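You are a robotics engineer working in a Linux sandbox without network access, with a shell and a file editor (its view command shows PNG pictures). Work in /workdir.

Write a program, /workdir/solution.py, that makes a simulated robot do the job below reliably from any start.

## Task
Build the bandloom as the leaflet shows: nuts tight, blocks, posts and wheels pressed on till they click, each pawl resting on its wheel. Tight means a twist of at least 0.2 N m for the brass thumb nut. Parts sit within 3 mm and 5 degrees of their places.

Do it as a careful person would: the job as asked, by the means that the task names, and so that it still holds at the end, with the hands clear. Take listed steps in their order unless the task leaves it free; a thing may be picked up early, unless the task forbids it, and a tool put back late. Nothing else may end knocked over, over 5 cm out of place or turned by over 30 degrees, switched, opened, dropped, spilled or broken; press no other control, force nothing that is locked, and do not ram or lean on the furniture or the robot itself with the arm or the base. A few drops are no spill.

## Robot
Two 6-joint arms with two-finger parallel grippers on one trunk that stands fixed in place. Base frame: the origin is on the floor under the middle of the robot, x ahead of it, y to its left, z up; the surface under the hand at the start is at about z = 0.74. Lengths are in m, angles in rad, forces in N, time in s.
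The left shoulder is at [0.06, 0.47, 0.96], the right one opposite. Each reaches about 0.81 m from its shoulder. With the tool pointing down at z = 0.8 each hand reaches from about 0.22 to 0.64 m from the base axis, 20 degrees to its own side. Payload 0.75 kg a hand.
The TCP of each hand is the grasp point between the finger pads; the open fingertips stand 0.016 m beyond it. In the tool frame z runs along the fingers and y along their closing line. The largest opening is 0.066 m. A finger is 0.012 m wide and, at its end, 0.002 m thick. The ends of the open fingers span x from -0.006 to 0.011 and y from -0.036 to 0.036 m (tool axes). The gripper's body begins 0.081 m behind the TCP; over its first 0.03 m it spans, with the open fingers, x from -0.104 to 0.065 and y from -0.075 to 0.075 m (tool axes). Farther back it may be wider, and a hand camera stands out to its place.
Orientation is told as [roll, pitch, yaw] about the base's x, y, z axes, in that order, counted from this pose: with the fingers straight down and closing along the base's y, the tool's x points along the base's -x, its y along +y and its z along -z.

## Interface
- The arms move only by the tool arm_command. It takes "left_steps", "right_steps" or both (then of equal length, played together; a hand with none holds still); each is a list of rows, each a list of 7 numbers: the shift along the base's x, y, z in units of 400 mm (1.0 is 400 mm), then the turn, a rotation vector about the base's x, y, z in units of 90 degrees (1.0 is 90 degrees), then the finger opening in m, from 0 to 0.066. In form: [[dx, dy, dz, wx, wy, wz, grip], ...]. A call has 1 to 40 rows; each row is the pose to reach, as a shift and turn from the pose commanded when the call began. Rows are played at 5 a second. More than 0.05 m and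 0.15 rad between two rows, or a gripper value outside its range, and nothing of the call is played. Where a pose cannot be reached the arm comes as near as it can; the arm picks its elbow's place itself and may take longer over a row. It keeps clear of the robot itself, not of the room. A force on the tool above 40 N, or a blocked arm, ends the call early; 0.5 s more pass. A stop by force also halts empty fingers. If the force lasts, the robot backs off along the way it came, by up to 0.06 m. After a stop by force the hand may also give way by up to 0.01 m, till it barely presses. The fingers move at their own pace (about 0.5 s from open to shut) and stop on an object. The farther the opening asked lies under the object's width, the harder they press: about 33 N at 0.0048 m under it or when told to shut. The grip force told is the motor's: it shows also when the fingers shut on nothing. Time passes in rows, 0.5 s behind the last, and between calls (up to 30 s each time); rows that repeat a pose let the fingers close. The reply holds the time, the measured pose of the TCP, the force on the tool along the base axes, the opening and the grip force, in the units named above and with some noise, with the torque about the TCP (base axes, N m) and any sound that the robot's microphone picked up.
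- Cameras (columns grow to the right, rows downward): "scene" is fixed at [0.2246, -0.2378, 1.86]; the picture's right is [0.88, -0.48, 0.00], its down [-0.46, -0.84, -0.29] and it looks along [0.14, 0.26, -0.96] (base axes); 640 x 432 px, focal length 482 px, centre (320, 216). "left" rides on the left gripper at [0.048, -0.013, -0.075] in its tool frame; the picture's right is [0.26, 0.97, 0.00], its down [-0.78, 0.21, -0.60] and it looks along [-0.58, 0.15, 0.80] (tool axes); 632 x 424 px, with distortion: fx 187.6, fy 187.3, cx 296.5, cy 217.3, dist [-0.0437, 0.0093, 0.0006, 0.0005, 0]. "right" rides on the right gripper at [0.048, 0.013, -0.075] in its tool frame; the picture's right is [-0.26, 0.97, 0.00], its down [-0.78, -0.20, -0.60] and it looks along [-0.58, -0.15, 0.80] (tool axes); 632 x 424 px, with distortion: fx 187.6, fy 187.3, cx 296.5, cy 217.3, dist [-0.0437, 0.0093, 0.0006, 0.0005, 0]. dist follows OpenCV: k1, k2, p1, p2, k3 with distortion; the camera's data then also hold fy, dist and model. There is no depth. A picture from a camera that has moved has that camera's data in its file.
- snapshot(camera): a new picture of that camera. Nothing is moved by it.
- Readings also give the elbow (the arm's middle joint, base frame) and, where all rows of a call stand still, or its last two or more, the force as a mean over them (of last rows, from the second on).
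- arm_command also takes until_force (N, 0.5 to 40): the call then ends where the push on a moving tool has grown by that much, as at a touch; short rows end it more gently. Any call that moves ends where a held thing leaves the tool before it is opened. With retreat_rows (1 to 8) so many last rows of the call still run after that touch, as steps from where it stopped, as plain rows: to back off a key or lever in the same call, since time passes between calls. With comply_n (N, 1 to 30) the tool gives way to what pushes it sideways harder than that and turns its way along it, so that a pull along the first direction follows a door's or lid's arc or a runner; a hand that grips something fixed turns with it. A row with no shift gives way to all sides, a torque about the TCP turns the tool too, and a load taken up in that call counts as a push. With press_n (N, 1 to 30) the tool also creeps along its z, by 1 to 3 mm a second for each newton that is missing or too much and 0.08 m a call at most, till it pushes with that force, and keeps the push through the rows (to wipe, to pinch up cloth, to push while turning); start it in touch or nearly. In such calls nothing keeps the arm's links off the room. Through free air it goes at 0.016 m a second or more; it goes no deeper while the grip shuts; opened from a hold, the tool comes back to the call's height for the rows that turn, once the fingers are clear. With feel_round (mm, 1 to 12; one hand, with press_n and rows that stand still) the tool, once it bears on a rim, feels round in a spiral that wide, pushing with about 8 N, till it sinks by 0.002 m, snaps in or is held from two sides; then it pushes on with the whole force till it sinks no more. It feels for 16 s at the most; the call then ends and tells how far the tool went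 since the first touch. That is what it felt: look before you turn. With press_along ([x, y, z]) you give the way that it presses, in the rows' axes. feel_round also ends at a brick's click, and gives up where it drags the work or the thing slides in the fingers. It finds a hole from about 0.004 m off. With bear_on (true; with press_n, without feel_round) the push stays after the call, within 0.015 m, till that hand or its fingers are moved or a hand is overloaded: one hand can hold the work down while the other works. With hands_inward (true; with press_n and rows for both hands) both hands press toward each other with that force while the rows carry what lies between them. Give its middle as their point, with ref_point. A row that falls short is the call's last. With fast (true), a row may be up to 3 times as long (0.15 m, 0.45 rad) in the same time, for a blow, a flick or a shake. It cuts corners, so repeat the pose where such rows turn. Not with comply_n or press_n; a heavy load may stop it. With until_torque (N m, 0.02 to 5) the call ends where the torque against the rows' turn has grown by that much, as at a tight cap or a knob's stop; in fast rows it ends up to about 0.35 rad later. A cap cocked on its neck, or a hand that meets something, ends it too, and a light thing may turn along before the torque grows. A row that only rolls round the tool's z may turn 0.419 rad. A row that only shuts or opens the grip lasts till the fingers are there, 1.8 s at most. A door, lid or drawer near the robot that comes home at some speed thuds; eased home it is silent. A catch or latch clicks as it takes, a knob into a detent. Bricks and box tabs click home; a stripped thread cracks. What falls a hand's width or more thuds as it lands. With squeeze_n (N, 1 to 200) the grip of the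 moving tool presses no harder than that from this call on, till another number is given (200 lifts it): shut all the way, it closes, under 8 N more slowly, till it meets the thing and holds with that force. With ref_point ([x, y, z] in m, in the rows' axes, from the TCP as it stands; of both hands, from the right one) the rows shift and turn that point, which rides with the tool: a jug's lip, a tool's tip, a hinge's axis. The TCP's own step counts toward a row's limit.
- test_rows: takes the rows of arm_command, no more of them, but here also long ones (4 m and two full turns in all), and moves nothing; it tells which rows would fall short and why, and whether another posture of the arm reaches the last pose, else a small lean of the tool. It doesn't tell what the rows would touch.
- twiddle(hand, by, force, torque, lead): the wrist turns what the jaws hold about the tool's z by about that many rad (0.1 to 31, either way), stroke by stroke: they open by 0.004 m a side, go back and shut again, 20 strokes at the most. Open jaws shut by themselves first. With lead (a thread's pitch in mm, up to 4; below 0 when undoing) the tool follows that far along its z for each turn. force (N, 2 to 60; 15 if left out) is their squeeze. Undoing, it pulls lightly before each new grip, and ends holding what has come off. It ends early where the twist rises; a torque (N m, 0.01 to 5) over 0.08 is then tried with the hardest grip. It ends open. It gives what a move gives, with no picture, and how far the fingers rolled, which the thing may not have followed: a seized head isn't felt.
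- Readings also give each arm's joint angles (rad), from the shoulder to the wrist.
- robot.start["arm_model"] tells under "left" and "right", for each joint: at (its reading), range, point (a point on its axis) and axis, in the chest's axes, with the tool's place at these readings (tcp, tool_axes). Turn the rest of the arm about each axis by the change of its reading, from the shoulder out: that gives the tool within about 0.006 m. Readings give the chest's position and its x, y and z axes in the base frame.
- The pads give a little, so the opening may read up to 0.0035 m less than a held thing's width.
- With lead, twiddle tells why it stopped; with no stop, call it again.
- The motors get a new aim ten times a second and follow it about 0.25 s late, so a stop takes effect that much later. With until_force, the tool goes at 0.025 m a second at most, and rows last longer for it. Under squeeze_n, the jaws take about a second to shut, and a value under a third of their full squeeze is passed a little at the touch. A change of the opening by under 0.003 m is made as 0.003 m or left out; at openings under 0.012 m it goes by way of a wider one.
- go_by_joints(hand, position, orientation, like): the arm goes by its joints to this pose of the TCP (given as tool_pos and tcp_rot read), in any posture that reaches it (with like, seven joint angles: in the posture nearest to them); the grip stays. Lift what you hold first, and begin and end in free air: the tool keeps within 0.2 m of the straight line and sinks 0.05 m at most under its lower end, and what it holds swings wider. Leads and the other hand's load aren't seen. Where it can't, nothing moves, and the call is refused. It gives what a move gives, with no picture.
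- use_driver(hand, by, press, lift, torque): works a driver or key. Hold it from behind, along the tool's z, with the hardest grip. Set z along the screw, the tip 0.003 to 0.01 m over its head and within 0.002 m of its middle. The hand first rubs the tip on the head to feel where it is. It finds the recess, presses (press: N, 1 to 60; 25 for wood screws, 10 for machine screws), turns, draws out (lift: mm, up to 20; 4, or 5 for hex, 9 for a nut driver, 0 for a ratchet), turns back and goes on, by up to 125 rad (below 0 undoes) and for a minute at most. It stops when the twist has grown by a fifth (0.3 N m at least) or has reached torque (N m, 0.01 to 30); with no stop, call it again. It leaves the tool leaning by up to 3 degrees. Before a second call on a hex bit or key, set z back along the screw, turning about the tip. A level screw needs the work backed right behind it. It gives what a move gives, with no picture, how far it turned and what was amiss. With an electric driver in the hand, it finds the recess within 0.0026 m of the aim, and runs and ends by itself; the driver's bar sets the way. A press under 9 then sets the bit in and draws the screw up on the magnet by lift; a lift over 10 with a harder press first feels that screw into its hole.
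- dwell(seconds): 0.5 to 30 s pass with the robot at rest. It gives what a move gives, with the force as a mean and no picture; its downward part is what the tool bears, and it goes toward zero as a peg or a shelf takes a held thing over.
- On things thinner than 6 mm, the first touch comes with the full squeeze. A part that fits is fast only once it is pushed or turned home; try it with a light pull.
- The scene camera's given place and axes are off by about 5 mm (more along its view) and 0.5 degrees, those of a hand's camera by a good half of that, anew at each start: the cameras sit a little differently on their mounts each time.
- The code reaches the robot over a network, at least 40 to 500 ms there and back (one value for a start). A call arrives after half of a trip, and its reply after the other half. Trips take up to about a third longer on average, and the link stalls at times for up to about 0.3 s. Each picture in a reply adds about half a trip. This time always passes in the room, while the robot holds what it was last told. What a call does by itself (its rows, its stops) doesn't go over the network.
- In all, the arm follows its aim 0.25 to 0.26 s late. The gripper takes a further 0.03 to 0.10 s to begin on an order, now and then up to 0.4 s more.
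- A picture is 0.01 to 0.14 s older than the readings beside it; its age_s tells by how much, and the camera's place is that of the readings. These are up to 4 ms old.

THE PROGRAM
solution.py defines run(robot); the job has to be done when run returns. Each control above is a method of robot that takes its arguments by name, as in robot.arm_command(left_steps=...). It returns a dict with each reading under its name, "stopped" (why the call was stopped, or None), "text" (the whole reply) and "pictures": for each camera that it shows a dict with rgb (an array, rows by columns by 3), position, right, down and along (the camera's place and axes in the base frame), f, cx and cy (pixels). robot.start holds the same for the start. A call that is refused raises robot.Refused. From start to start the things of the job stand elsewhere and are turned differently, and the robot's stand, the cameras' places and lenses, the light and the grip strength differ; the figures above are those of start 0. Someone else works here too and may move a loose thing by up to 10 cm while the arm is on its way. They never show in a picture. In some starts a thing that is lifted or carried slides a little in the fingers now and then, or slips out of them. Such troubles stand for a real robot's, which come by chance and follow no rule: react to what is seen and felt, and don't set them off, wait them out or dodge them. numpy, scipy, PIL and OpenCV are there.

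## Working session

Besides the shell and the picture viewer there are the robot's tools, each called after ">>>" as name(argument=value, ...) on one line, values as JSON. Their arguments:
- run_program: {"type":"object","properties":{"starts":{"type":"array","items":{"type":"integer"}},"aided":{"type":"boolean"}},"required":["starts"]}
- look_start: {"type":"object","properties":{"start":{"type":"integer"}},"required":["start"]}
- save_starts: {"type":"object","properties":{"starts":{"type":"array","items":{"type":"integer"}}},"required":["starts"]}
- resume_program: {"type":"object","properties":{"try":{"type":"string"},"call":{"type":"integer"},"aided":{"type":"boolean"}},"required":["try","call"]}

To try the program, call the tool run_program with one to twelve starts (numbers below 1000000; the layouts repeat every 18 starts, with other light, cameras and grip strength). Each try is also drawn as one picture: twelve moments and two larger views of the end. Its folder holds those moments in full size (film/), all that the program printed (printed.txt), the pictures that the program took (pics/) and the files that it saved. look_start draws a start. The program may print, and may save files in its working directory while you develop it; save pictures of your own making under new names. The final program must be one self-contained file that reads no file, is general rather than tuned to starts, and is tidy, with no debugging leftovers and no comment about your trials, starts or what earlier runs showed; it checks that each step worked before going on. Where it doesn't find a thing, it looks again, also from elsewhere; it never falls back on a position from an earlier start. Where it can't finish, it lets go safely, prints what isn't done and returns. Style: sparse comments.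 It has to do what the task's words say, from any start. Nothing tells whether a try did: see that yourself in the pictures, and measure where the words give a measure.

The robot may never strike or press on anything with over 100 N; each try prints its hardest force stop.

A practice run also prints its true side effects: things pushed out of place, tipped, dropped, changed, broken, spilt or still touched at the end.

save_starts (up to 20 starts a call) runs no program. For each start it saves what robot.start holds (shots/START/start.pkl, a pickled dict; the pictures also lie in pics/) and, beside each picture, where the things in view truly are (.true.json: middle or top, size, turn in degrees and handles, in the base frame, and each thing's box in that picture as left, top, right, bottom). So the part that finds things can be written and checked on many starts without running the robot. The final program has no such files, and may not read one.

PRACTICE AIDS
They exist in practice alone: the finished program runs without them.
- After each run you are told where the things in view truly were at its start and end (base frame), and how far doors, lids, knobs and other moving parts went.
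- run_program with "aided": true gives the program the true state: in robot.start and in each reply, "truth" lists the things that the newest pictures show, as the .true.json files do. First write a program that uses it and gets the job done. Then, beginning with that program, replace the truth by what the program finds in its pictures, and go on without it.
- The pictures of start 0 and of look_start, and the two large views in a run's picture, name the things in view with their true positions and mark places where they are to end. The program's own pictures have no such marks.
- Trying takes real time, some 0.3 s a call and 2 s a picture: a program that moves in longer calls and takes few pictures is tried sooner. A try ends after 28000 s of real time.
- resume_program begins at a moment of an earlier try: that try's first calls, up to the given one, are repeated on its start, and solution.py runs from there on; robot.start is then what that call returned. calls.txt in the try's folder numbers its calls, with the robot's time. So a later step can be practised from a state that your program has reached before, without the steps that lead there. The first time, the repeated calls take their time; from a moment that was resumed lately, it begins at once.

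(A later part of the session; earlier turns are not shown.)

```bash
cd /workdir; cat src/k_build.py src/l_run.py
```

```text
# ---------------------------------------------------------------- building

TIGHT = 0.26


class Builder(Hands):
    drags = 0

    def stretch(self, T):
        """How awkward the places on a base at these poses are for the arms."""
        places = [goal for goal in self.goals if goal.kind in (NUT, BOBBIN, *PRESSED)]
        far = self.far(apply(T, [goal.T[:3, 3] for goal in places]))
        return ((far - [0.56 if goal.kind is NUT else 0.585 for goal in places]).clip(0) ** 2) @ [20000 if goal.kind is NUT else 600 for goal in places]

    def beside(self, T, things, margin):
        """For each pose of the base, which of the things are nearer than the margin to its outline or to the wheels' way."""
        def distance(P):
            x, y, z = np.moveaxis(P, -1, 0)
            return np.maximum(abs(x) - PLATE.shape.hi[0], np.maximum(y, -y - 0.055 * (z > 0.025)) - PLATE.shape.hi[1]).min(-1)

        return np.array([distance(apply(inv(T), apply(t.T, t.shape.skin(0.01)))) < margin for t in things])

    def site_base(self):
        """Drags the base by a pin to where the arms reach its places, and clears the ground there first."""
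        mat = self.things[0]
        for _ in range(12):
            self.take_stock()
            small = [t for t in self.loose() if t.shape.radius < 0.06]
            fixed = [t for t in self.things[1:] if t not in small + self.loom]
            ways, best = grid(*[np.arange(-12, 13) * 0.01] * 2, [0]), (np.inf,)
            for x, y, _, h in PINS[:6]:
                pin = np.array([x, y, h]) * MM
                path = dragged(self.base.T, pin, ways, 0.1)
                corners = apply(inv(mat.T) @ path[-1], PLATE.shape.corners)
                overhang = np.maximum(mat.shape.lo - corners, corners - mat.shape.hi)[..., :2].max((1, 2)).clip(0)
                near = self.beside(path[-1], small, 0.02) | self.beside(path[2], small, 0.005)
                cost = (self.stretch(path[-1]) + 0.7 * near.sum(0) + (overhang / 0.01) ** 2 + 4 * np.linalg.norm(ways, axis=1) + ways.any(1) * (0.7 + 2 * self.drags + 0.5 * (h < 20))
                        + 9 * (self.beside(path[-1], fixed, 0.012) | self.beside(path[2], fixed, 0.004)).sum(0)
                        + 99 * ways.any(1) * (norm((apply(self.base.T, pin) - self.arms[0].shoulder)[:2]) > 0.66))
                i = np.argmin(cost)
                if cost[i] < best[0]:
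                    best = cost[i], pin, ways[i], path[:, i], [t for t, close in zip(small, near[:, i]) if close]
            _, pin, way, path, blocking = best
            log('say', 'site', best[0], mm(pin, 0), mm(way, 0), 'stretch', self.stretch(self.base.T), self.stretch(path[-1]), [t.kind.name for t in blocking])  #dbg
            if blocking:
                self.put_aside(blocking[0], [(PLATE.shape, T @ at_mm(y=y)) for T in path[[2, -1]] for y in (0, -55)])
            elif way.any():
                self.drag(pin, way)
                self.drags += 1
            else:
                return
            log('checkpoint', self, 'site')  #dbg

    def drag(self, pin, way):
        arm, start = self.arms[0], apply(self.base.T, pin - 0.007 * EZ * (pin[2] > 0.02) - 0.006 * EZ * (pin[2] < 0.02))
        self.park(self.other(arm))
        out = unit((start - arm.shoulder) * (1, 1, 0))
        options = [pose(expm(np.cross(out, EZ) * tilt) @ expm(EZ * heading(out)) @ DOWN, start) @ pose(p=-TIP) for tilt in (0, 0.2, 0.4, 0.6)]
        T = next(T for T in options if slack(arm.joints(moved(T, np.array([0 * way, way, 0.03 * EZ])))).min() > 0.1)
        G = inv(self.base.T) @ T
        self.travel(arm, T @ shift(z=-BACK), 0.02)
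        self.look(arm)
        self.reach(arm, self.base, G)
        arm.set_grip(0)
        before = arm.tool()
        if arm.gap > 0.003:
            self.line(arm, moved(before, way), 0.005, push=unit(way) * 6)
            way = (arm.tool() - before)[:3, 3] * (1, 1, 0)
            self.base.T = dragged(self.base.T, pin, way[None], 0.1, 30)[-1, 0]
        self.back_off(arm, 0.01)
        self.line(arm, moved(arm.tool(), 0.04 * EZ), grip=WIDEST)
        self.find_loom(arm.snapshot(), 0.024)
        self.look(arm)

    def insert(self, arm, goal, place):
        """Puts the held part to its place, given in the base's frame, searching under a light push where it sticks."""
        def tool(out, aside=0.0, spin=0.0):
            motion = np.concatenate(np.broadcast_arrays(aside - np.multiply.outer(out, way), np.multiply.outer(spin, way)), -1)
            return nudged(self.base.T @ aim, motion) @ inv(arm.hold)

        def off():
            return diff(inv(self.base.T) @ arm.held.T, aim)

        def left():
            return -off()[:3] @ goal.way

        def go(out, free):
            self.line(arm, tool(out), 0.002)
            arm.steer(self.base.T[:3, :3] @ (off()[:3] * free))
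            log('say', '  tap', mm(off()), arm.force)  #dbg

        def spiral(out):
            s, start = np.linspace(0, 1, 38), self.rng.uniform(0, 2 * PI)
            angles, size = 16 * s + start, np.minimum(6 * s, 1.2 - 1.2 * s)
            aside = np.outer(np.cos(angles), self.base.T[:3, 0]) + np.outer(np.sin(angles), np.cross(way, self.base.T[:3, 0]))
            spin = min(0.06, 0.004 / goal.kind.shape.radius) * np.sin(27 * s + start) * (upright and goal.kind not in (NUT, BOBBIN))
            arm.sweep(arm.joints(tool(out - stride * (0.35 + 0.45 * s), 0.7 * stride * size[:, None] * aside, size * spin)), np.zeros(3))
            self.check(arm)

        def enter():
            """Taps the part in as far as it goes. Tells whether that is far enough, and in the right place."""
            while (out := left()) > 0.2 * stride:
                go(max(out - stride, -stride / 2), across)
                if left() > out - 0.4 * stride:
                    break
            if left() < goal.play:
                self.look(arm)
                log('say', '  in', mm(off()))  #dbg
            return left() < goal.play and not astray()

        def astray():
            return norm((inv(self.base.T) @ arm.held.T - place)[:3, 3] * across * (1, 0.4 if goal.slides else 1, 1)) > 0.0032

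        way, upright, across = self.base.T[:3, :3] @ goal.way, goal.way[2] < 0, 1 - abs(goal.way)
        aim, stride = place, 0.008 if upright else 0.005
        self.park(self.other(arm))
        self.travel(arm, tool(goal.depth + 0.014))
        self.look(arm)
        self.watch(arm, np.array([arm.tool(), tool(goal.depth / 2), tool(-0.003), tool(0.0) @ shift(z=-BACK)]))
        for attempt in range(12):
            if attempt % 3 == 0 or astray() and left() < goal.depth - 0.003:
                out = goal.depth if attempt == 0 or astray() else left()
                self.line(arm, moved(arm.tool(), (left() - out - 0.004) * way), 0.005)
                arm.unsure = attempt in (3, 9)
                self.look(arm)
                aim = moved(place, self.rng.normal(0, 0.0012 * (attempt > 3), 3) * across)
                self.settle(arm, tool(out + 0.002), 0.0006, 4)
                log('say', '  hover', mm(off()))  #dbg
            else:
                spiral(left())
                self.look(arm)
                log('say', '  spiral', mm(off()), arm.force)  #dbg
            if enter():
                break
        else:
            self.line(arm, moved(arm.tool(), (left() - goal.depth - 0.014) * way))
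            raise Mishap(f'the {goal.kind.name} does not go in')
        aim = place
        for again in range(2 * goal.slides):
            out = left() + 0.002
            for _ in range(5):
                if abs(off()[1]) > 0.001 and not self.listen(goal):
                    go(out, EY)
            if goal.kind is HEDDLE:
                return go(0.0, EY)
            if self.press(arm, goal, 24, left() + 0.003) or again:
                return
            self.look(arm)

    def put_in(self, goal):
        """Brings a part to the goal and lets it go there. Returns the arm that did it."""
        if not self.held and not self.loose(goal.kind):
            self.search([goal.kind])
        if not self.held and not self.loose(goal.kind):
            raise Mishap(f'no {goal.kind.name} is to be found')
        near = [t for t in self.loose(goal.kind) if not self.held and overlap(t, Thing(goal.kind, self.base.T @ goal.T)) > -0.005][:1]
        try:
            arm, T = self.fetch(self.held or near or self.loose(goal.kind), lambda planner: goal.station(planner, self.base, self.room(*near)))
        except Stuck:
            self.make_way(goal)
            raise
        self.insert(arm, goal, inv(self.base.T) @ T)
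        log('checkpoint', self, 'inserted ' + goal.kind.name)  #dbg
        return self.release(arm, goal)

    def make_way(self, goal):
        """When no grasp will do: looks again, then moves the part, and in turn with that what lies near it or its place."""
        thing = self.rng.choice(self.held or self.loose(goal.kind))
        near = [t for t in self.loose() if t is not thing and max(overlap(t, thing), overlap(t, Thing(goal.kind, self.base.T @ goal.T))) > -0.03]
        if not self.failures and not self.held:
            thing.lost = True
            self.duds.append(thing.centre)
        else:
            self.put_aside(self.rng.choice(near) if near and self.failures % 3 == 0 and not self.held else thing)

    def release(self, arm, goal):
        goal.thing, arm.held.T = arm.held, self.base.T @ goal.T
        self.loom.append(goal.thing)
        before = len(self.heard)
        self.let_go(arm)
        if 'thud' in self.heard[before:] and goal.kind is not BOBBIN:
            self.disown(goal)
            raise Mishap(f'the {goal.kind.name} fell off')
        return arm

    def sight(self, goal, views):
        """Fits the goal's part to the views, near its place. Tells whether they show it there."""
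        thing, way = goal.thing, self.base.T[:3, :3] @ goal.way
        scenery, along = [t for t in self.scenery() if t is not thing], np.outer(way, way)
        prior = spread((0.001, 0.02)) + block_diag(0.003 ** 2 * along, 0.06 ** 2 * along)
        starts = [moved(goal.T, y * EY - out * goal.way) @ turn(EZ, lift) for y in (0, -0.004, 0.004)[:1 + 2 * goal.slides]
                  for lift in (0, 0.12)[:1 + (goal.kind is PAWL)] for out in (0, 0.004, 0.008, 0.012)]
        found = fittest(fitted(thing, self.base.T @ start, views, scenery, prior) for start in starts)
        sharpen(found, views, scenery, prior)
        if goal.kind is HEDDLE:
            found = fitted(thing, lengthwise(found, views, scenery), views, scenery, prior)
        thing.T, thing.fit = found.T, found.fit
        log('say', '  sight', len(views), '%.2f' % thing.fit)  #dbg
        return goal.admits(inv(self.base.T) @ thing.T) and thing.fit > (0.47 if len(views) < 3 else 0.42)

    def inspect(self, goal, arm=None):
        """Makes sure that the goal's part is in its place: by its click, by the hand that is there, else from several sides."""
        (xy, (z,)), face = np.split(apply(self.base.T @ goal.T, goal.kind.centre), [2]), unit(0.5 * EZ - self.base.T[:3, :3] @ goal.way)
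        if not (goal.kind in PRESSED and self.listen(goal) or arm and goal.kind is not PAWL and self.sight(goal, self.look(arm))
                or self.sight(goal, self.gather(xy - 0.03, xy + 0.03, 4, max(MAT + 0.11, z + 0.05 * face[2]), z, self.loom, face))):
            self.disown(goal)
            raise Mishap(f'the {goal.kind.name} is not in its place')

    def disown(self, goal):
        self.loom.remove(goal.thing)
        goal.thing.lost, goal.thing, goal.done, goal.clicked = True, None, False, False

    def place(self, goal):
        self.take_stock()
        stray = [t for t in self.loose(goal.kind) if not goal.thing and not self.held and norm((t.T - self.base.T @ goal.T)[:3, 3]) < 0.01]
        if stray and goal.presses < 3 and goal.admits(inv(self.base.T) @ stray[0].T):
            goal.thing = stray[0]
            self.loom.append(goal.thing)
        else:
            self.inspect(goal, None if goal.thing else self.put_in(goal))
        if goal.kind is NUT:
            self.screw(goal)
        elif goal.kind is PAWL:
            with contextlib.suppress(Blocked):
                self.bed(goal)
        if not self.listen(goal) and goal.kind in PRESSED:
            self.press_home(goal)
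        goal.done, goal.thing.T = True, self.base.T @ goal.T
        log('checkpoint', self, 'placed ' + goal.kind.name)  #dbg

    def listen(self, goal):
        """Whether the goal's part has clicked in; a pop casts doubt on its neighbours too."""
        for sound in self.heard:
            for other in self.goals if sound == 'pop' else ():
                if other.kind in PRESSED and norm((other.T - goal.T)[:3, 3]) < 0.06:
                    other.done = other.clicked = False
            goal.clicked = sound in ('snap', 'click')
        self.heard.clear()
        return goal.clicked

    def press(self, arm, goal, limit, depth):
        """Pushes straight down, harder and harder, until the part snaps in or gives way, and then only lightly."""
        start, force, aside, last = arm.tool(), 4, np.zeros(3), 0.0
        while force < 58 and not (self.listen(goal) or arm.stopped or force > 8 and arm.force[2] > limit + 8 * (force < 36)):
            miss = (arm.tool() - start)[:3, 3]
            if miss[2] < -depth:
                break
            force += 4 if last - miss[2] < 0.001 else 1
            aside, last = np.clip(aside - 0.5 * miss * (1, 1, 0), -0.003, 0.003), miss[2]
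            arm.play([arm.pushing(arm.joints(moved(start, aside + last * EZ)), -force * EZ)] * 3)
            log('say', '  press', force, mm(diff(inv(self.base.T) @ arm.tool(), inv(self.base.T) @ start)[:3]), arm.force)  #dbg
        arm.play(np.linspace(arm.aim, arm.pushing(arm.q, -4 * EZ), 4)[1:])
        return self.listen(goal)

    def approach(self, places, gap, leans):
        """Takes the hand that suits best to just behind one of the fingertips' poses, given in the base's frame, leaning if need be.

        Returns the arm and the tool's pose at that place.
        """
        def cost(arm, G, lean):
            T = self.base.T @ G
            reach = awkwardness(arm.joints(np.array([T, T @ shift(z=-BACK)]))).max() + norm(lean) ** 2
            if reach < np.inf:
                reach += tightness(min(room.clearance(hand_solids(T @ shift(z=-back), gap), 0.01) for back in (0.006, 0.02, BACK)))
            return reach

        room = self.room()
        options = [(arm, place @ pose(expm(lean)) @ flip @ pose(p=-TIP), lean)
                   for place, arm, flip, lean in itertools.product(places, self.arms, HALF_TURN, np.array(leans))]
        arm, G, lean = min(options, key=lambda option: cost(*option))
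        log('say', '  approach', arm.side, '%.2f' % cost(arm, G, lean), lean, mm(apply(G, TIP), 0))  #dbg
        if cost(arm, G, lean) == np.inf:
            raise Blocked('no hand gets to the place')
        self.stand_off(arm, self.base.T @ G, gap)
        self.look(arm)
        self.line(arm, self.base.T @ G @ shift(z=-BACK), 0.02)
        self.look(arm)
        return arm, G

    def pinch(self, places, gap):
        """Pinches a part against the side's wall. Returns the arm that did it."""
        arm, G = self.approach(places, gap, np.outer(np.arange(-3, 4) * 0.27, EY))
        self.reach(arm, self.base, G)
        arm.set_grip(0)
        log('say', '  pinch', mm(arm.gap), arm.squeeze, mm(diff(inv(self.base.T) @ arm.tool(), G)))  #dbg
        self.back_off(arm, gap - 2 * SPARE)
        return arm

    def press_home(self, goal):
        """Pinches a wheel on; or pushes a block or a post down with the fingertips, after pinching it flush with the wall."""
        x, y, z = goal.T[:3, 3]
        if goal.kind is WHEEL:
            arm = self.pinch([pose(expm(-0.27 * s * EZ) @ DOWN, (x + 0.0165 * s, y - 0.0065, z + 0.003)) for s in (np.sign(x), -np.sign(x))], WIDEST)
        else:
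            if goal.presses or goal.aside > 0.0015:
                arm = self.pinch([pose(DOWN, (x + s * (0.006 if goal.kind is BLOCK else 0.009), y, z - 0.005)) for s in (1, -1)], 0.032)
                self.line(arm, moved(arm.tool(), 0.75 * goal.kind.shape.hi[2] * EZ))
            place = pose(expm(PI / 2 * EZ * (goal.kind is POST)) @ DOWN, (x, y, z + goal.kind.shape.hi[2] + max(goal.out, 0.002) + 0.004))
            arm, G = self.approach([place], 0.015 if goal.kind is POST else 0.003, LEANS[:17])
            self.reach(arm, self.base, G)
            self.line(arm, moved(arm.tool(), -0.004 * EZ), 0.002)
            self.press(arm, goal, 33, 0.012)
            self.line(arm, arm.tool() @ shift(z=-BACK))
        goal.presses += 1
        self.inspect(goal, arm)
        if not self.listen(goal) and (goal.out > 0.0012 or goal.presses < 2):
            if goal.presses % 3 == 0:
                self.disown(goal)
            raise Mishap(f'the {goal.kind.name} does not click')

    def bed(self, goal):
        """Pinches a pawl up to the wall if it stands off, and turns the wheel on until the pawl drops between two teeth."""
        x, y, z = goal.T[:3, 3]
        for attempt in range(5):
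            if goal.out > 0.0013 and attempt % 3 == 0:
                self.pinch([pose(DOWN, (x + 0.011 * np.sign(x), y + 0.006, z - 0.004))], 0.05)
            elif goal.spin * np.sign(x) > 0.08:
                arm, G = self.approach(pose(expm(np.outer((1.1, 1.57, 2), EZ)) @ DOWN, (x + 0.052 * np.sign(x), y - 0.002, z - 0.008)), 0.0, LEANS)
                self.reach(arm, self.base, G)
                self.line(arm, moved(arm.tool(), -0.013 * EZ), 0.002)
                self.line(arm, arm.tool() @ shift(z=-BACK - 0.013))
            else:
                return
            self.inspect(goal)

    def screw(self, goal):
        """Runs the nut down its stud, stroke by stroke, and near the end in short steps while watching the twist."""
        def joints(rolls, height=0.0):
            level = pose(DOWN, (self.base.T @ goal.T)[:3, 3] + (thread + height) * EZ)
            return arm.joints(level @ turn(EZ, rolls - arm.joints(level)[5]) @ pose(p=-TIP))

        nut, thread, idle, twist = goal.thing, np.clip(goal.out, 0, 0.006), [0.1], 0.0
        arm, _ = self.approach([pose(DOWN, goal.T[:3, 3] + 0.013 * EZ)], 0.032, [(0, 0, 0)])
        for _ in range(14):
            arm.glide([joints(arm.q[5], 0.013)], grip=0.032)
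            arm.roll(-2.8)
            nut.T = self.base.T @ goal.T @ shift(z=thread)
            self.look(arm)
            arm.glide([joints(-2.8, 0.006), joints(-2.8)], 0.004)
            arm.settle(joints(-2.8), 0.001)
            arm.set_grip(0)
            gripped, start, roll = abs(arm.gap - 0.025) < 0.003, apply(arm.tool(), TIP), -2.8
            while gripped and roll < 2.75 and twist < TIGHT and arm.gap > 0.023 and norm(apply(arm.tool(), TIP) - start) < 0.006:
                step = min(0.08 if twist > 0.07 else 0.28 if thread < 0.003 else 5.6, 2.8 - roll)
                path, roll = joints(np.linspace(roll, roll + step, int(step / 0.14) + 2)), roll + step
                turned = arm.sweep(path, -6 * EZ, **{'until_torque': 0.2} if step > 1 else {})
                twist = arm.torque[2] - np.median(idle) if turned else max(twist, 0.1)
                idle += [arm.torque[2]] if turned and twist < 0.07 else []
                log('say', '  twist', '%.2f %.2f' % (arm.q[5], twist), mm(apply(inv(arm.tool()), nut.T[:3, 3])), mm(arm.gap)) if twist > 0.07 or step > 1 else 0  #dbg
                if not turned:
                    break
            thread = max(thread - (arm.q[5] + 2.8) / (2 * PI) * MM, 0.0)
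            arm.glide([arm.q])
            arm.set_grip(0.032)
            if twist >= TIGHT or not gripped:
                break
        self.line(arm, arm.tool() @ shift(z=-BACK))
        self.inspect(goal, arm)
        if twist < TIGHT or goal.out > 0.003:
            raise Mishap('the nut does not come tight')


# ---------------------------------------------------------------- the job

class Job(Builder):
    def persist(self, action, *details, keep=None, tries=8):
        """Repeats the action until it works; a part of the kind to keep may stay in the hand for one more try."""
        self.shunned = []
        for self.failures in range(tries):
            self.trying = None
            try:
                self.get_clear()
                for thing in self.held:
                    if thing.kind is not keep or self.failures % 3 == 2:
                        self.put_aside(thing)
                return action(*details)
            except Exception as error:
                trouble = error
                self.shunned += [] if self.trying is None else [self.trying]
                log('mishap', error)  #dbg
        raise Mishap(trouble)

    def get_clear(self):
        """Draws a hand back from whatever it has run into or lost."""
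        for arm in self.arms:
            if arm.stopped and arm.stopped != 'out of reach':
                self.line(arm, moved(arm.tool(), 0.02 * EZ) if arm.held else arm.tool() @ shift(z=-BACK))
            if arm.stopped or arm.held:
                arm.set_grip(arm.grip)
                self.check(arm)

    def review(self):
        """Makes sure that the parts which only lie in their places are still there."""
        self.take_stock()
        views = self.gather(self.base.T[:2, 3] - 0.14, self.base.T[:2, 3] + 0.14, 6, MAT + 0.15, MAT + 0.06, self.loom)
        for goal in self.goals:
            log('review', self, goal, views)  #dbg
            if goal.kind in (PAWL, BOBBIN, HEDDLE):
                goal.done = self.sight(goal, views) and goal.out < 0.002 and abs(goal.spin) < 0.09

    def complete(self):
        while todo := [goal for goal in self.goals if not goal.done]:
            self.persist(self.place, todo[0], keep=todo[0].kind, tries=16)

    def prepare(self):
        self.persist(self.survey, tries=3)
        log('checkpoint', self, 'survey')  #dbg
        with contextlib.suppress(Mishap):
            self.persist(self.site_base, tries=4)

    def build(self):
        self.complete()
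        for _ in range(3):
            with contextlib.suppress(Mishap):
                self.persist(self.review, tries=2)
            if all(goal.done for goal in self.goals):
                return
            self.complete()

    def withdraw(self):
        self.persist(lambda: [self.park(arm) for arm in self.arms], tries=6)


def run(robot):
    job = Job(robot)
    try:
        job.prepare()
        job.build()
    except Mishap as trouble:
        print('Gave up:', trouble)
    with contextlib.suppress(Mishap):
        job.withdraw()
    undone = [goal.kind.name for goal in job.goals if not goal.done]
    print('Not done: ' + ', '.join(undone) if undone else 'The bandloom is built.')
```

```bash
cd /workdir; cat src/j_hands.py src/h_plan.py src/g_room.py
```

```text
# ---------------------------------------------------------------- taking, passing and putting down

def dragged(T, point, ways, girth, steps=6):
    """The poses of a thing with that radius of gyration, while one of its points is dragged straight along each of the ways."""
    T, path = np.broadcast_to(T, (len(ways), 4, 4)), []
    for _ in range(steps):
        r = T[:, :3, :3] @ point * (1, 1, 0)
        spin = np.cross(r, ways / steps) / (girth ** 2 + (r * r).sum(1, keepdims=True))
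        T = nudged(T, np.c_[ways / steps - np.cross(spin, r), spin])
        path.append(T)


class Hands(Eyes):
    def __init__(self, robot):
        super().__init__(robot)
        self.goals = goals()

    def far(self, P):
        """How far the points lie from the nearer shoulder."""
        return np.min([np.linalg.norm(P[..., :2] - arm.shoulder[:2], axis=-1) for arm in self.arms], 0)

    def stand_off(self, arm, T, gap):
        """Takes the hand to behind the pose T, well behind if there is room."""
        self.park(self.other(arm))
        room = self.room(arm=arm)
        far = [U for U in T @ pose(p=np.outer((0.085, 0.07, 0.055), -EZ)) if slack(arm.joints(U)) > 0.03 and room.clearance(hand_solids(U, gap)) > 0.005]
        self.travel(arm, far[0] if far else T @ shift(z=-BACK), gap)

    def reach(self, arm, thing, G):
        """From just behind it, goes to the pose G in the thing's frame."""
        for back, speed in ((0.012, 0.01), (0, 0.005)):
            T = thing.T @ G @ shift(z=-back)
            self.line(arm, T, speed)
            if norm((arm.tool() - T)[:3, 3]) > 0.008 and norm(arm.force) > 10:
                arm.stopped, thing.lost = 'something is in its way', thing in self.loose()
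                self.check(arm)
        self.settle(arm, thing.T @ G, 0.001)

    def close(self, arm, thing, G, width):
        tip = pose(p=TIP)
        miss = diff(inv(thing.T @ G @ tip) @ arm.tool() @ tip, np.eye(4))
        axis = max((sign * axis for _, axis, _ in thing.kind.pinches for sign in (1, -1)), key=lambda axis: axis @ G[:3, 1])
        G = G @ tip if thing.kind.round else pose(swing(G[:3, 1], axis) @ G[:3, :3], apply(G, TIP))
        if norm(miss[:3]) < 0.006:
            arm.set_grip(0)
        log('say', '  close', arm.side, thing.kind.name, 'miss', mm(miss), 'gap', mm([arm.gap, width]), arm.squeeze)  #dbg
        if not -0.003 - 0.08 * width * thing.kind.round < arm.gap - width < 0.003:
            self.back_off(arm, width)
            thing.lost = not thing.in_hand
            raise Mishap(f'the fingers missed the {thing.kind.name}')
        arm.held, arm.hold, arm.width = thing, tip @ inv(G @ nudged(np.eye(4), miss * (1, 0, 1, 0, 1, 0))), arm.gap
        arm.load, thing.in_hand = thing.kind.mass, True
        self.still = [t for t in self.still if t is not thing]

    def back_off(self, arm, width):
        arm.set_grip(width + 2 * SPARE)
        self.line(arm, arm.tool() @ shift(z=-BACK))

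    def let_go(self, arm):
        arm.held.in_hand = self.other(arm).held is arm.held
        arm.held, arm.load = None, 0.0
        self.back_off(arm, arm.width)

    def way_out(self, thing):
        """The shift that lifts the thing, or draws it out of a place on the loom."""
        for goal in self.goals:
            off = apply(inv(self.base.T), thing.T[:3, 3]) - goal.T[:3, 3]
            if goal.kind is thing.kind and norm(np.cross(off, goal.way)) < 0.006 and abs(off @ goal.way) < goal.depth:
                return -self.base.T[:3, :3] @ goal.way * (goal.depth + 0.01 + 0.022 * (goal.kind is BOBBIN))
        return 0.03 * EZ

    def pick(self, arm, thing, T, gap, width):
        out, G = self.way_out(thing), inv(thing.T) @ T
        self.trying = G
        self.stand_off(arm, T, gap)
        for near in range(2):
            if near:
                self.line(arm, thing.T @ G @ shift(z=-BACK), 0.02)
            before = thing.T
            self.look(arm, thing)
            log('say', '  seen', mm(diff(thing.T, before)), 'fit %.2f' % thing.fit)  #dbg
            if thing.fit < max(0.44 + 0.06 * (thing.shape.radius > 0.06) - 0.05 * self.failures, 0.25):
                thing.T, thing.lost, self.trying = before, True, None
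                self.duds.append(thing.centre)
                raise Mishap(f'the {thing.kind.name} is not where it was')
        self.reach(arm, thing, G)
        self.close(arm, thing, G, width)
        self.line(arm, moved(arm.tool(), out), 0.006)
        self.look(arm)

    def hand_over(self, giver, T, G, width):
        """Holds the part out at T for the other hand, which takes it at G in the part's frame."""
        taker, thing, self.trying = self.other(giver), giver.held, G
        self.travel(giver, T @ inv(giver.hold))
        self.look_in_hand(giver, [giver.snapshot()])
        self.travel(taker, thing.T @ G @ shift(z=-BACK), width + 2 * SPARE)
        self.look_across(taker, thing)
        self.reach(taker, thing, G)
        self.close(taker, thing, G, width)
        self.let_go(giver)
        self.check(taker)
        self.park(giver)
        self.look_in_hand(taker, [taker.snapshot()])

    def look_across(self, arm, thing):
        """Corrects where the hand is by the part that the other hand holds."""
        view, scenery = arm.snapshot(), self.scenery()
        before = view.T
        adjust([(view, thing)], [[view], [thing]], spread((0.0015, 0.006), (0.0003, 0.015)), (5, 4, 3, 2.5, 2, 1.5, 1.2, 1), scenery)
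        arm.bias = view.T @ inv(before) @ arm.bias
        log('look', self, [view], [thing])  #dbg
        log('say', '  across fit %.2f' % rate(thing, [view], scenery))  #dbg

    def source(self, planner, thing):
        """The station for taking the thing; a light one may be taken askew, and at need a small one by its upper edge."""
        kind, at_need = thing.kind, bool(self.failures or self.far(thing.centre) > 0.6)
        rolls = (0,) if kind.round or kind.mass > 0.03 else (0, -0.15, 0.15, -0.3, 0.3)
        yaws = (0, -0.25, 0.25, -0.5, 0.5, -0.7, 0.7) if at_need and kind in (BLOCK, POST) else (0,)
        rises = (0, 0.003) if at_need and kind.shape.radius < 0.06 else (0,)
        return Station(planner, thing.T @ kind.same, self.room(thing), self.way_out(thing), skews=grid(rolls, yaws, rises))

    def fetch(self, things, destination):
        """Brings one of the things into a hand that can take it to a station. Returns the arm and the part's pose there."""
        kind = things[0].kind
        for _ in range(6):
            planner = Planner(self.arms, kind, self.room(), self.shunned)
            end, cost, links = destination(planner), 12, []
            holder = next((arm for arm in self.arms if arm.held), None)
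            for thing in [None] if holder else things:
                start = thing and self.source(planner, thing)
                option = planner.chain(start, end, cost)
                if option[1]:
                    (cost, links), chosen = option, (thing, start)
            log('say', 'plan', kind.name, '%.1f' % cost, ['LR'[a] + '%.0f' % (planner.widths[g] / MM) for a, g in links])  #dbg
            if not links:
                raise Stuck(f'no way to move the {kind.name}')
            (a, g), (thing, start) = links[0], chosen
            if not holder:
                self.pick(self.arms[a], thing, *start.best(a, g)[1:], planner.widths[g])
            elif len(links) > 1:
                self.hand_over(holder, *planner.meetings[a, g, links[1][1]], planner.widths[links[1][1]])
            else:
                return holder, end.best(a, g)[0]
            log('checkpoint', self, 'holding ' + kind.name)  #dbg
        raise Mishap(f'the {kind.name} does not come to lie right in the hand')

    def put_aside(self, thing, taken=()):
        """Lays the thing on a free spot nearby; `taken` are solids to keep away from as well."""
        kind, mat, room = thing.kind, self.things[0], Room([t for t in self.things if t is not thing], taken)
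        up = kind.ups[0] if self.failures < 4 else thing.T[2, :3]
        poses = kind.resting(up, np.arange(12) * PI / 6, np.zeros((12, 2)), 0.0)
        spots = apply(mat.T, grid(np.arange(-0.15, 0.12, 0.015), np.arange(-0.52, 0.65, 0.015), [0])) * (1, 1, 0)
        P = spots[:, None, None] + apply(poses, kind.shape.skin(kind.shape.radius / 2.5))
        free = KDTree(np.concatenate(room.patches)[::3, :2]).query(P[..., :2], distance_upper_bound=0.05)[0].min(2)
        P = (P[:, :, None] + ROUND[::6, None, :3, 0] * 0.015).reshape(len(spots), 12, -1, 3)
        P[..., 2] = level_at(self.things, P)
        across, along, level = np.moveaxis(apply(inv(mat.T), P), -1, 0)
        mottled = tones(sample(self.scene.rgb, self.scene.project(P))).std(2) @ (2, 2, 1) * (level[..., 0] < -0.002)
        cost = (np.linalg.norm(spots - thing.centre, axis=1) + 3 * (self.far(spots) - 0.5).clip(0))[:, None] + mottled
        cost += 10 * (0.045 - free).clip(0) + 100 * (0.015 - free).clip(0) + 9 * (np.ptp(level, axis=2) > 0.002)
        cost += 9 * ((across < -0.19) | (along < -0.55) | (along > 0.68)).any(2)
        i = np.argmin(np.sort(cost)[:, :6].mean(1))
        log('say', 'aside', spots[i], mm(free[i].clip(0, 1), 0), cost[i].round(2))  #dbg
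        poses = poses[cost[i] < cost[i].min() + 0.2][:1 if kind.round and abs(up[2]) > 0.99 else 12]
        poses = (moved(poses, spots[i] + level_at(self.things, spots[i]) * EZ)[:, None] @ kind.same).reshape(-1, 4, 4)
        try:
            arm, T = self.fetch([thing], lambda planner: Station(planner, poses, self.room(thing), 0.02 * EZ))
        except Stuck:
            if thing.in_hand:
                raise
            return self.shove(thing)
        self.travel(arm, moved(T, 0.025 * EZ) @ inv(arm.hold))
        self.look(arm)
        self.line(arm, T @ inv(arm.hold), 0.005, push=-3 * EZ)
        self.let_go(arm)
        thing.T = rested(kind, thing.T, self.things)
        self.look(arm, thing)
        thing.lost = thing.fit < 0.4

    def shove(self, thing):
        """Pushes a thing that cannot be taken as it lies to where it can, with shut fingertips."""
        def trouble(T):
            """What a grasp would cost there, or else somewhat nearer."""
            inward = min((arm.shoulder - T[:3, 3] for arm in self.arms), key=norm) * (1, 1, 0)
            steps = np.arange(5) * 0.025
            station = Station(planner, (moved(T, np.outer(steps, unit(inward)))[:, None] @ kind.same).reshape(-1, 4, 4), rest, 0.03 * EZ)
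            return min((station.cost.min((0, 2)).reshape(5, -1).min(1) + 30 * steps).min(), 4) + 20 * max(self.far(apply(T, kind.centre)) - 0.55, 0)

        def safe(T):
            """Whether it comes no nearer to the table's edge than is well."""
            before, after = (apply(inv(self.things[0].T) @ U, kind.centre) for U in (thing.T, T))
            return (after > np.minimum(before - 0.003, (-0.15, -0.5, -1))).all() and after[1] < max(before[1], 0.63)

        kind, P, room, rest = thing.kind, apply(thing.T, thing.shape.skin(0.004)), self.room(), self.room(thing)
        planner, centre, options = Planner(self.arms, kind, room, []), pose(p=thing.centre), []
        for _ in range(9000):
            way, length = expm(self.rng.uniform(0, 2 * PI) * EZ)[0], self.rng.uniform(0.015, 0.06)
            across = (P - self.rng.choice(P)) @ np.cross(EZ, way)
            lane = P[abs(across) < 0.005]
            touch = lane[np.argmin(lane @ way)]
            tips = touch + np.outer(np.linspace(-self.rng.uniform(0.012, 0.035), length, 6), way)
            tips[:, 2] = level_at(self.things, tips[:, None] + ROUND[::6, :3, 0] * 0.008).max() + 0.004
            tools = pose(self.rng.choice(STANCES), tips) @ pose(p=-TIP)
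            arm = max(self.arms, key=lambda arm: slack(arm.joints(tools[0])))
            if len(options) < 150 and slack(arm.joints(np.r_[tools, tools @ shift(z=-BACK)])).min() > 0.05 and tips[0, 2] < lane[:, 2].max() - 0.002:
                path = dragged(centre, touch - thing.centre, length * way[None], 0.6 * kind.shape.radius)[:, 0] @ inv(centre) @ thing.T
                gap = min([room.clearance(hand_solids(tools[0], 0), 0.004)] + [rest.clearance(hand_solids(T, 0), 0.004) for T in tools[1:]])
                free = [rest.clearance([(kind.shape, T)], ground=False) for T in (thing.T, *path[1::2])]
                ground = level_at(self.things, apply(path[-1] @ inv(thing.T), P))
                if gap > 0.001 and min(free) > min(free[0], 0) - 0.001 and ground.mean() < level_at(self.things, P).mean() + 0.001 and safe(path[-1]):
                    end = rested(kind, path[-1], self.things)
                    glancing = max(((P - touch) @ way)[abs(across - side) < 0.003].min(initial=0.02) for side in (-0.008, 0.008))
                    cost = (trouble(end) + trouble(rested(kind, path[3], self.things))) / 2 + tightness(gap) + 30 * glancing - 50 * free[-1] + 3 * length
                    options.append((cost, arm, inv(thing.T) @ tools[0], tips[-1] - tips[0], end))
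        if not options:
            raise Mishap(f'the {kind.name} cannot be got at')
        cost, arm, G, way, end = min(options, key=lambda option: option[0])
        log('say', 'shove', kind.name, len(options), '%.2f' % cost, mm(way, 0), 'tilt %.2f' % angle((thing.T @ G)[:3, 2], -EZ), mm(diff(end, thing.T), 0))  #dbg
        self.park(self.other(arm))
        self.travel(arm, thing.T @ G @ shift(z=-BACK), 0.0)
        self.look(arm)
        self.reach(arm, thing, G)
        thing.T, thing.lost, self.shunned = end, True, []
        self.line(arm, moved(arm.tool(), way), 0.005)
        self.line(arm, moved(arm.tool(), -0.005 * unit(way)) @ shift(z=-BACK))


# ---------------------------------------------------------------- planning grasps

TIP = np.array([3.9, 0, 15.8]) * MM
BITES = {0.002: 0.5, 0.005: 0.1, 0.009: 0.0}
SPARE, BACK = 0.005, 0.035
PRESSED = BLOCK, POST, WHEEL
RAISED = np.radians([45, 30, 54, 63, 72])
WEDGE = Shape().solid(np.concatenate([FINGERS[0].hulls[0] / MM + (0, y, 0) for y in (0, SPARE / MM)])).done()
WEDGE_EDGES = np.concatenate([np.linspace(a, b, 10) for a, b in (((9, 0, 16), (17, 5, -27)), ((-1, 0, 16), (-16, 4, -27)),
                                                                 ((9, 7, 16), (17, 25, -27)), ((-1, 7, 16), (-16, 23, -27)))]) * MM
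PALM_POINTS = np.float32(np.r_[grid((-25, 28), (-75, -35, 35, 75), [-70]), grid((-118, -70), (-24, 24), [-88]), grid([67], (-25, 25), [-70])] * MM)
# Where a part is passed on: at best low and far from the table's edge, in case it drops.
MEETINGS = np.array([pose(expm(w), (x, -0.07 - 0.04 * (w[0] > 0), z))
                     for x, z in sorted(grid((0.47, 0.42, 0.37), (0.84, 0.87, 0.91, 0.95)), key=lambda place: place[1] - place[0])
                     for w in ((0, 0, 0), (0.3, 0, 0), (0, -0.4, 0), (0, 0.4, 0), (-0.3, 0, 0), (0, 0, 0.4), (0, 0, -0.4))])


class Goal:
    """Where a part belongs in the base's frame, and the way it goes in and how deep.

    play is how far it may stand out when it is let go, slides whether it is free along y.
< truncated lines 252-300 >
...lse 0.8, 1, 1)
    for (p, axis, width), (bite, cost) in itertools.product(kind.pinches, BITES.items()):
        poses = (pose(swing(EY, axis), p) @ turn(EY, np.arange(24) * PI / 12)[:, None] @ HALF_TURN @ pose(p=bite * EZ - tip)).reshape(-1, 4, 4)
        lever = norm(np.cross(kind.centre - p, axis))
        for G in poses:
            P = apply(inv(G), skin)
            P[:, 1] = abs(P[:, 1])
            if PALM.distance(P[::4]).min() > 0.01 and FINGERS[0].distance(P - (width / 2 + 0.002) * EY).min() > 0.0008:
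                rows.append((G, width, cost + 150 * kind.mass * lever + 1.5 * (width > 0.05)))
    G, widths, costs = map(np.array, zip(*rows))
    copies = np.unique((kind.same[:, None] @ G).reshape(-1, 16).round(4) + 0.0, axis=0, return_inverse=True)[1].reshape(-1, len(G))
    keep = np.sort(np.unique(copies.min(0), return_index=True)[1])
    return G[keep], widths[keep], costs[keep]


def tightness(gap):
    return np.where(gap > 0.001, 0.3 * (0.004 / np.clip(gap, 0.001, 0.01)) ** 2 - 0.048, np.inf)


def awkwardness(q):
    """A cost for joints near their limits."""
    room = slack(q)
    return np.where(room > 0.02, 0.03 / np.clip(room, 0.02, 0.3) - 0.1, np.inf)


class Station:
    """What each arm's grasps cost for a part at any of some poses; `entry` leads out of its place.

    A skew is a roll about the tool's x and a turn about the vertical, which the part follows as the fingers close, and a rise.
    The costs are first guessed, and raised by a check for collisions when a plan relies on them.
    """

    def __init__(self, planner, poses, room, entry, way=-EZ, strictness=0.4, skews=np.zeros((1, 3))):
        self.planner, self.room, self.entry = planner, room, entry
        self.poses, (rolls, yaws, rises) = np.tile(poses, (len(skews), 1, 1)), np.repeat(skews, len(poses), 0).T
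        tips = moved(self.poses, np.outer(rises, EZ))[:, None] @ planner.grasps @ pose(p=TIP)
        self.tools = pose(expm(np.outer(yaws, EZ))[:, None] @ tips[..., :3, :3], tips[..., :3, 3]) @ turn(EX, rolls)[:, None] @ pose(p=-TIP)
        self.gaps = planner.widths + 2 * SPARE + 0.04 * abs(yaws)[:, None]
        self.cost, self.checked = np.full((2,) + self.gaps.shape, np.inf), set()
        s, g = np.nonzero((self.tools[..., 2, 2] < -0.2) & (self.gaps < WIDEST + 0.001))
        T = self.tools[s, g]
        tips = WEDGE_EDGES[::10] + (self.gaps[s, g, None, None] / 2 - SPARE) * EY
        tips = apply(T, np.concatenate([tips, tips * (1, -1, 1)], 1))
        height = (tips[..., 2] - level_at(room.things, tips)).min(1)
        cost = np.where(height > 0.0005, 0.0003 / height.clip(0.0005, 0.003) - 0.1, np.inf) + strictness * angle(T[:, :3, 2], way) ** 2
        cost += 8 * abs(rolls[s]) + 5 * abs(yaws[s]) + 400 * rises[s]
        for a, arm in enumerate(planner.arms):
            q = arm.joints(np.array([T, moved(T, entry), T @ shift(z=-BACK)]))
            self.cost[a, s, g] = cost + awkwardness(q).max(0) + np.where(abs(q - q[0]).max((0, 2)) < 1, 0, np.inf)

    def best(self, a, g):
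        """The poses of the part and of the tool, and the fingers' opening."""
        s = np.argmin(self.cost[a, :, g])
        return self.poses[s], self.tools[s, g], self.gaps[s, g]

    def confirm(self, a, g):
        s = np.argmin(self.cost[a, :, g])
        if (a, s, g) in self.checked:
            return True
        T, arm, width = self.tools[s, g], self.planner.arms[a], self.planner.widths[g]
        hand = hand_solids(T, self.gaps[s, g])
        gap = self.room.clearance(hand[1:] + hand_solids(T, width)[1:] + hand_solids(moved(T, self.entry * 0.7), width)[1:], 0.01, False)
        bulk = [(PALM, T), (PALM, moved(T, self.entry * 1.4)), (PALM, T @ shift(z=-BACK)), (FOREARM, arm.frames(arm.joints(T))[1])]
        gap = min(gap, self.room.clearance(bulk, 0.015) - 0.005) if gap > 0 else gap
        self.cost[a, s, g] += tightness(gap)
        self.checked.add((a, s, g))
        return False


class Planner:
    """Finds chains of grasps that bring a part from one station to another, passing it from hand to hand on the way.

    If the part is held, that grasp is added as the last one. Grasps like the shunned ones cost more.
    """

    def __init__(self, arms, kind, room, shunned):
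        self.arms, self.kind, self.room, self.skip = arms, kind, room, 3 * len(shunned)
        self.grasps, self.widths, self.own = grasps(kind)
        for G in shunned[-6:]:
            self.own = self.own + 1.2 * np.exp(-(((kind.same[:, None] @ self.grasps - G) * (2, 2, 2, 80)) ** 2).sum((2, 3)).min(0))
        self.holding = np.full((2, len(self.own) + 1), np.inf)
        for a, arm in enumerate(arms):
            if arm.held:
                self.grasps, self.widths, self.own = np.r_[self.grasps, [inv(arm.hold)]], np.r_[self.widths, arm.width], np.r_[self.own, 0]
                self.holding[a, -1] = 0
        self.copies = kind.same[::1 + kind.round]
        facing = self.grasps[:, :3, 2] @ np.swapaxes((self.copies[:, None] @ self.grasps)[..., :3, 2], 1, 2)
        self.passes, self.which, self.meetings = np.float32(self.passing(facing).min(0)), {}, {}

    @staticmethod
    def passing(facing):
        """The least cost of a handover, from the cosine of the angle between the hands."""
        return np.where((facing < 0.7) & (facing > -0.9), 2 + 0.5 * (facing + 0.3) ** 2, np.inf)

    def check_fingers(self, g):
        """Raises the costs of handovers from this grasp by how near the fingers come."""
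        T = np.float32(inv(self.grasps[g]) @ self.copies[:, None] @ self.grasps)
        cost = self.passing(T[..., 2, 2])
        s, h = np.nonzero(np.isfinite(cost) & (T[..., 2, 2] > -0.15))
        cost[s, h] += tightness(PALM.distance(apply(T[s, h], PALM_POINTS).reshape(-1, 3)).reshape(len(s), -1).min(1, initial=1) - 0.011)
        s, h = np.nonzero(cost < np.inf)
        P = np.float32(WEDGE_EDGES + self.widths[h, None, None] / 2 * EY)
        P = apply(T[s, h], np.concatenate([P, P * np.float32([1, -1, 1])], 1))
        P[..., 1] = abs(P[..., 1]) - self.widths[g] / 2
        cost[s, h] += 2 * tightness(WEDGE.distance(P.reshape(-1, 3)).reshape(P.shape[:2]).min(1, initial=1) - 0.001)
        self.passes[g] = self.passes[:, g] = np.maximum(self.passes[g], cost.min(0))
        self.which[g] = cost.argmin(0)

    def meeting(self, a, g, h):
        """A pose of the part in which arm a can pass it on, and the other hand's pose in the part's frame; or None."""
        tools = [self.grasps[g], self.copies[self.which[g][h]] @ self.grasps[h]]
        solids = [s for G, i in zip(tools, (g, h)) for s in hand_solids(G, self.widths[i] + 2 * SPARE)]
        if PALM.distance(apply(inv(tools[0]) @ tools[1], PALM.skin(0.012))).min() < 0.012:
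            return None
        up, left = -unit(tools[0][:3, 2] + tools[1][:3, 2]), unit(tools[1][:3, 2] - tools[0][:3, 2]) * self.arms[a].sign
        poses, pair = MEETINGS @ inv(pose(np.array([np.cross(left, up), left, up]).T, self.kind.centre)), (self.arms[a], self.arms[1 - a])
        poses = poses[np.min([slack(arm.joints(poses @ G @ shift(z=-d))) for arm, G in zip(pair, tools) for d in (0, BACK)], 0) > 0.1]
        for T in np.roll(poses, -self.skip, 0):
            forearms = [(FOREARM, arm.frames(arm.joints(T @ G))[1]) for arm, G in zip(pair, tools)]
            if self.room.clearance([(shape, T @ U) for shape, U in solids + [(self.kind.shape, np.eye(4))]] + forearms, 0.03) >= 0.03:
                return T, tools[1]
        return None

    def confirm(self, a, g, h):
        if g not in self.which:
            return self.check_fingers(g)
        if (a, g, h) not in self.meetings:
            self.meetings[a, g, h] = self.meeting(a, g, h)
        if not self.meetings[a, g, h]:
            self.passes[g, h] = np.inf
        return self.meetings[a, g, h]

    def chain(self, start, end, limit=12):
        """The cost and the (arm, grasp) links of the cheapest chain; without a start it begins with the grasp that holds."""
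        for _ in range(3000):
            first, ahead = start.cost.min(1) if start else self.holding, [np.float32(end.cost.min(1) + self.own)]
            while len(ahead) < 4 and min(limit, (first + ahead).min()) > first.min() + ahead[0].min() + 2 * len(ahead):
                ahead.append((self.passes + ahead[-1][::-1, None]).min(2) + np.float32(self.own))
            total = first + ahead
            n, a, g = best_of(-total)
            if not total[n, a, g] < limit:
                break
            links = [(a, g)]
            for rest in ahead[:n][::-1]:
                links.append((1 - a, np.argmin(self.passes[g] + rest[1 - a])))
                a, g = links[-1]
            if all([not start or start.confirm(*links[0]), end.confirm(a, g)]) and all(self.confirm(*p, q[1]) for p, q in zip(links, links[1:])):
                return total.min(), links
        return np.inf, []


# ---------------------------------------------------------------- room to move

TURRET = [(115, 830), (115, 875), (85, 875), (85, 1020)]
TRUNK = Shape().block((0.0, 175), (-600, 600), (TABLE / MM, 830)).lathe(TURRET, at_mm(60, 470)).lathe(TURRET, at_mm(60, -470)).done()
RIM = SHEET.shape.P[abs(SHEET.shape.P[:, 2] + 0.0015) < 0.0001]


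@functools.cache
def tiles(shape):
    """The shape's surface points sorted into small patches: where each begins, its middle and its radius."""
    P = np.float32(RIM if shape is SHEET.shape else shape.skin(0.003 if shape.radius < 0.17 else 0.006 if shape.radius < 0.21 else 0.02))
    which = np.unique(np.floor(P / max(0.03, shape.radius / 5)), axis=0, return_inverse=True)[1].ravel()
    P, first = P[np.argsort(which)], np.cumsum(np.r_[0, np.bincount(which)])
    lo, hi = np.minimum.reduceat(P, first[:-1]), np.maximum.reduceat(P, first[:-1])
    return P, first, (lo + hi) / 2, np.linalg.norm(hi - lo, axis=1) / 2


class Room:
    """The table, the things on it and any other solids, as obstacles; nothing is to go below the floor."""

    def __init__(self, things, solids=(), floor=TABLE):
        self.things, self.floor, self.patches = things, floor, []
        solids = [t.solid for t in things] + list(solids) + [(TRUNK, np.eye(4))]
        for shape, T in solids:
            P, first = apply(np.float32(T), tiles(shape)[0]), tiles(shape)[1].tolist()
            self.patches += [P[i:j] for i, j in zip(first, first[1:])]
        self.middles = np.concatenate([apply(T, tiles(shape)[2]) for shape, T in solids])
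        self.radii = np.concatenate([tiles(shape)[3] for shape, _ in solids])

    def clearance(self, solids, cap=0.02, ground=True):
        """The least distance of the (shape, pose) pairs from the obstacles, if it is under the cap."""
        for shape, T in solids:
            P = apply(T, shape.corners)
            if ground and P[:, 2].min() < self.floor + 0.03 + cap:
                cap = min(cap, (P[:, 2] - level_at(self.things, P).clip(self.floor)).min())
            M = (self.middles - T[:3, 3]) @ T[:3, :3]
            near = np.flatnonzero(np.maximum(shape.lo - M, M - shape.hi).max(1) < self.radii + cap)
            near = near[shape.distance(M[near]) < self.radii[near] + cap] if len(near) > 4 else near
            if len(near) and cap > 0:
                cap = min(cap, float(shape.distance((np.concatenate([self.patches[i] for i in near]) - T[:3, 3]) @ T[:3, :3]).min()))
        return cap


def lowest(solids):
    return min(apply(T, shape.corners)[:, 2].min() for shape, T in solids)


def raised(arm, q, height):
    """Joint angles near q with the hand and what it holds at least so high."""
    T = arm.tool(q)
    rise = max(0.0, height - lowest(arm.solids(q)))
    inward = unit((arm.shoulder - T[:3, 3]) * (1, 1, 0))
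    options = arm.joints(moved(T, rise * EZ + np.arange(12)[:, None] * 0.01 * inward))
    options = options[(slack(options) > 0) & (abs(options - q).max(1) < 1.2)]
    return options[0] if len(options) else q - 2.2 * rise * np.eye(6)[1]


def route(arm, goal, room):
    """Joint waypoints to the goal that keep clear of the room and carry nothing beyond the table's edge, or None."""
    def length(a, b):
        return abs(b - a) @ (0.6, 0.6, 0.5, 0.15, 0.25, 0.15)

    def clear(a, b):
        for s in np.random.default_rng(0).permutation(np.linspace(0, 1, int(length(a, b) / 0.02) + 2)):
            q = a + s * (b - a)
            solids, here = arm.solids(q), arm.tool(q)[:3, 3]
            need = min([margin] + [c + 0.25 * norm(here - p) for c, p in ends])
            if room.clearance(solids[:-1], need) < need or (arm.held and here[0] < edge):
                return False
        return True

    def shortened(path):
        if len(path) < 3:
            return path
        i = next((i for i in range(len(path) - 1, 1, -1) if clear(path[0], path[i])), 1)
        return path[:1] + shortened(path[i:])

    def way_out(q):
        """Where it is tight, the hand first draws straight back."""
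        path, gaps = [q], [room.clearance(arm.solids(q)[:-1])]
        for back in arm.joints(arm.tool(q) @ pose(p=np.outer((0.02, 0.04, 0.06), -EZ))):
            gap = room.clearance(arm.solids(back)[:-1])
            if gaps[-1] > 0.007 + 0.002 * len(path) or gap < 0.7 * gaps[0] or slack(back) < 0 or length(back, path[-1]) > 0.15:
                break
            path, gaps = path + [back], gaps + [gap]
        ends.extend((min(gap, 0.7 * gap) - 0.001, arm.tool(q)[:3, 3]) for q, gap in zip(path, gaps))
        return path

    if slack(goal) < 0 or room.clearance(arm.solids(goal)[:-1]) < 0:
        return None
    ends = []
    first, last = way_out(arm.q), way_out(goal)
    edge = min([room.things[0].T[0, 3] - 0.19] + [p[0] - 0.04 for _, p in ends])
    for margin, height in itertools.product((0.015, 0.01), (0, 0.8, 0.84, 0.88, 0.92)):
        a, b = (raised(arm, q, height) for q in (first[-1], last[-1]))
        path = [first[-1], a] + [raised(arm, a + (b - a) * s, height) for s in (0.33, 0.67) if height] + [b, last[-1]]
        if all(map(clear, path, path[1:])):
            return shortened(first + path[1:-1] + last[::-1])[1:]
    rng, trees = np.random.default_rng(1), [[path[:i + 1] for i in range(len(path))] for path in (first, last)]
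    for attempt in range(1200):
        own, far = trees[attempt % 2], trees[1 - attempt % 2]
        path = own[int(len(own) * rng.random() ** 0.5)]
        T = arm.tool(path[-1])
        step = rng.normal(0, (0.03, 0.03, 0.02, 0.1, 0.1, 0.1)) + np.r_[rng.exponential(0.025) * EZ - rng.exponential(0.025) * T[:3, 2], 0, 0, 0]
        q = arm.joints(nudged(T, step * rng.random())) if rng.random() < 0.6 else path[-1] + (far[0][0] - path[-1]) * rng.exponential(0.25, 6)
        if slack(q) > 0 and length(q, path[-1]) < 0.6 and clear(path[-1], q):
            own.append(path + [q])
            link = min(far, key=lambda other: length(other[-1], q))
            if clear(q, link[-1]):
                return shortened((own[-1] + link[::-1])[::1 - 2 * (attempt % 2)])[1:]
    return None
```

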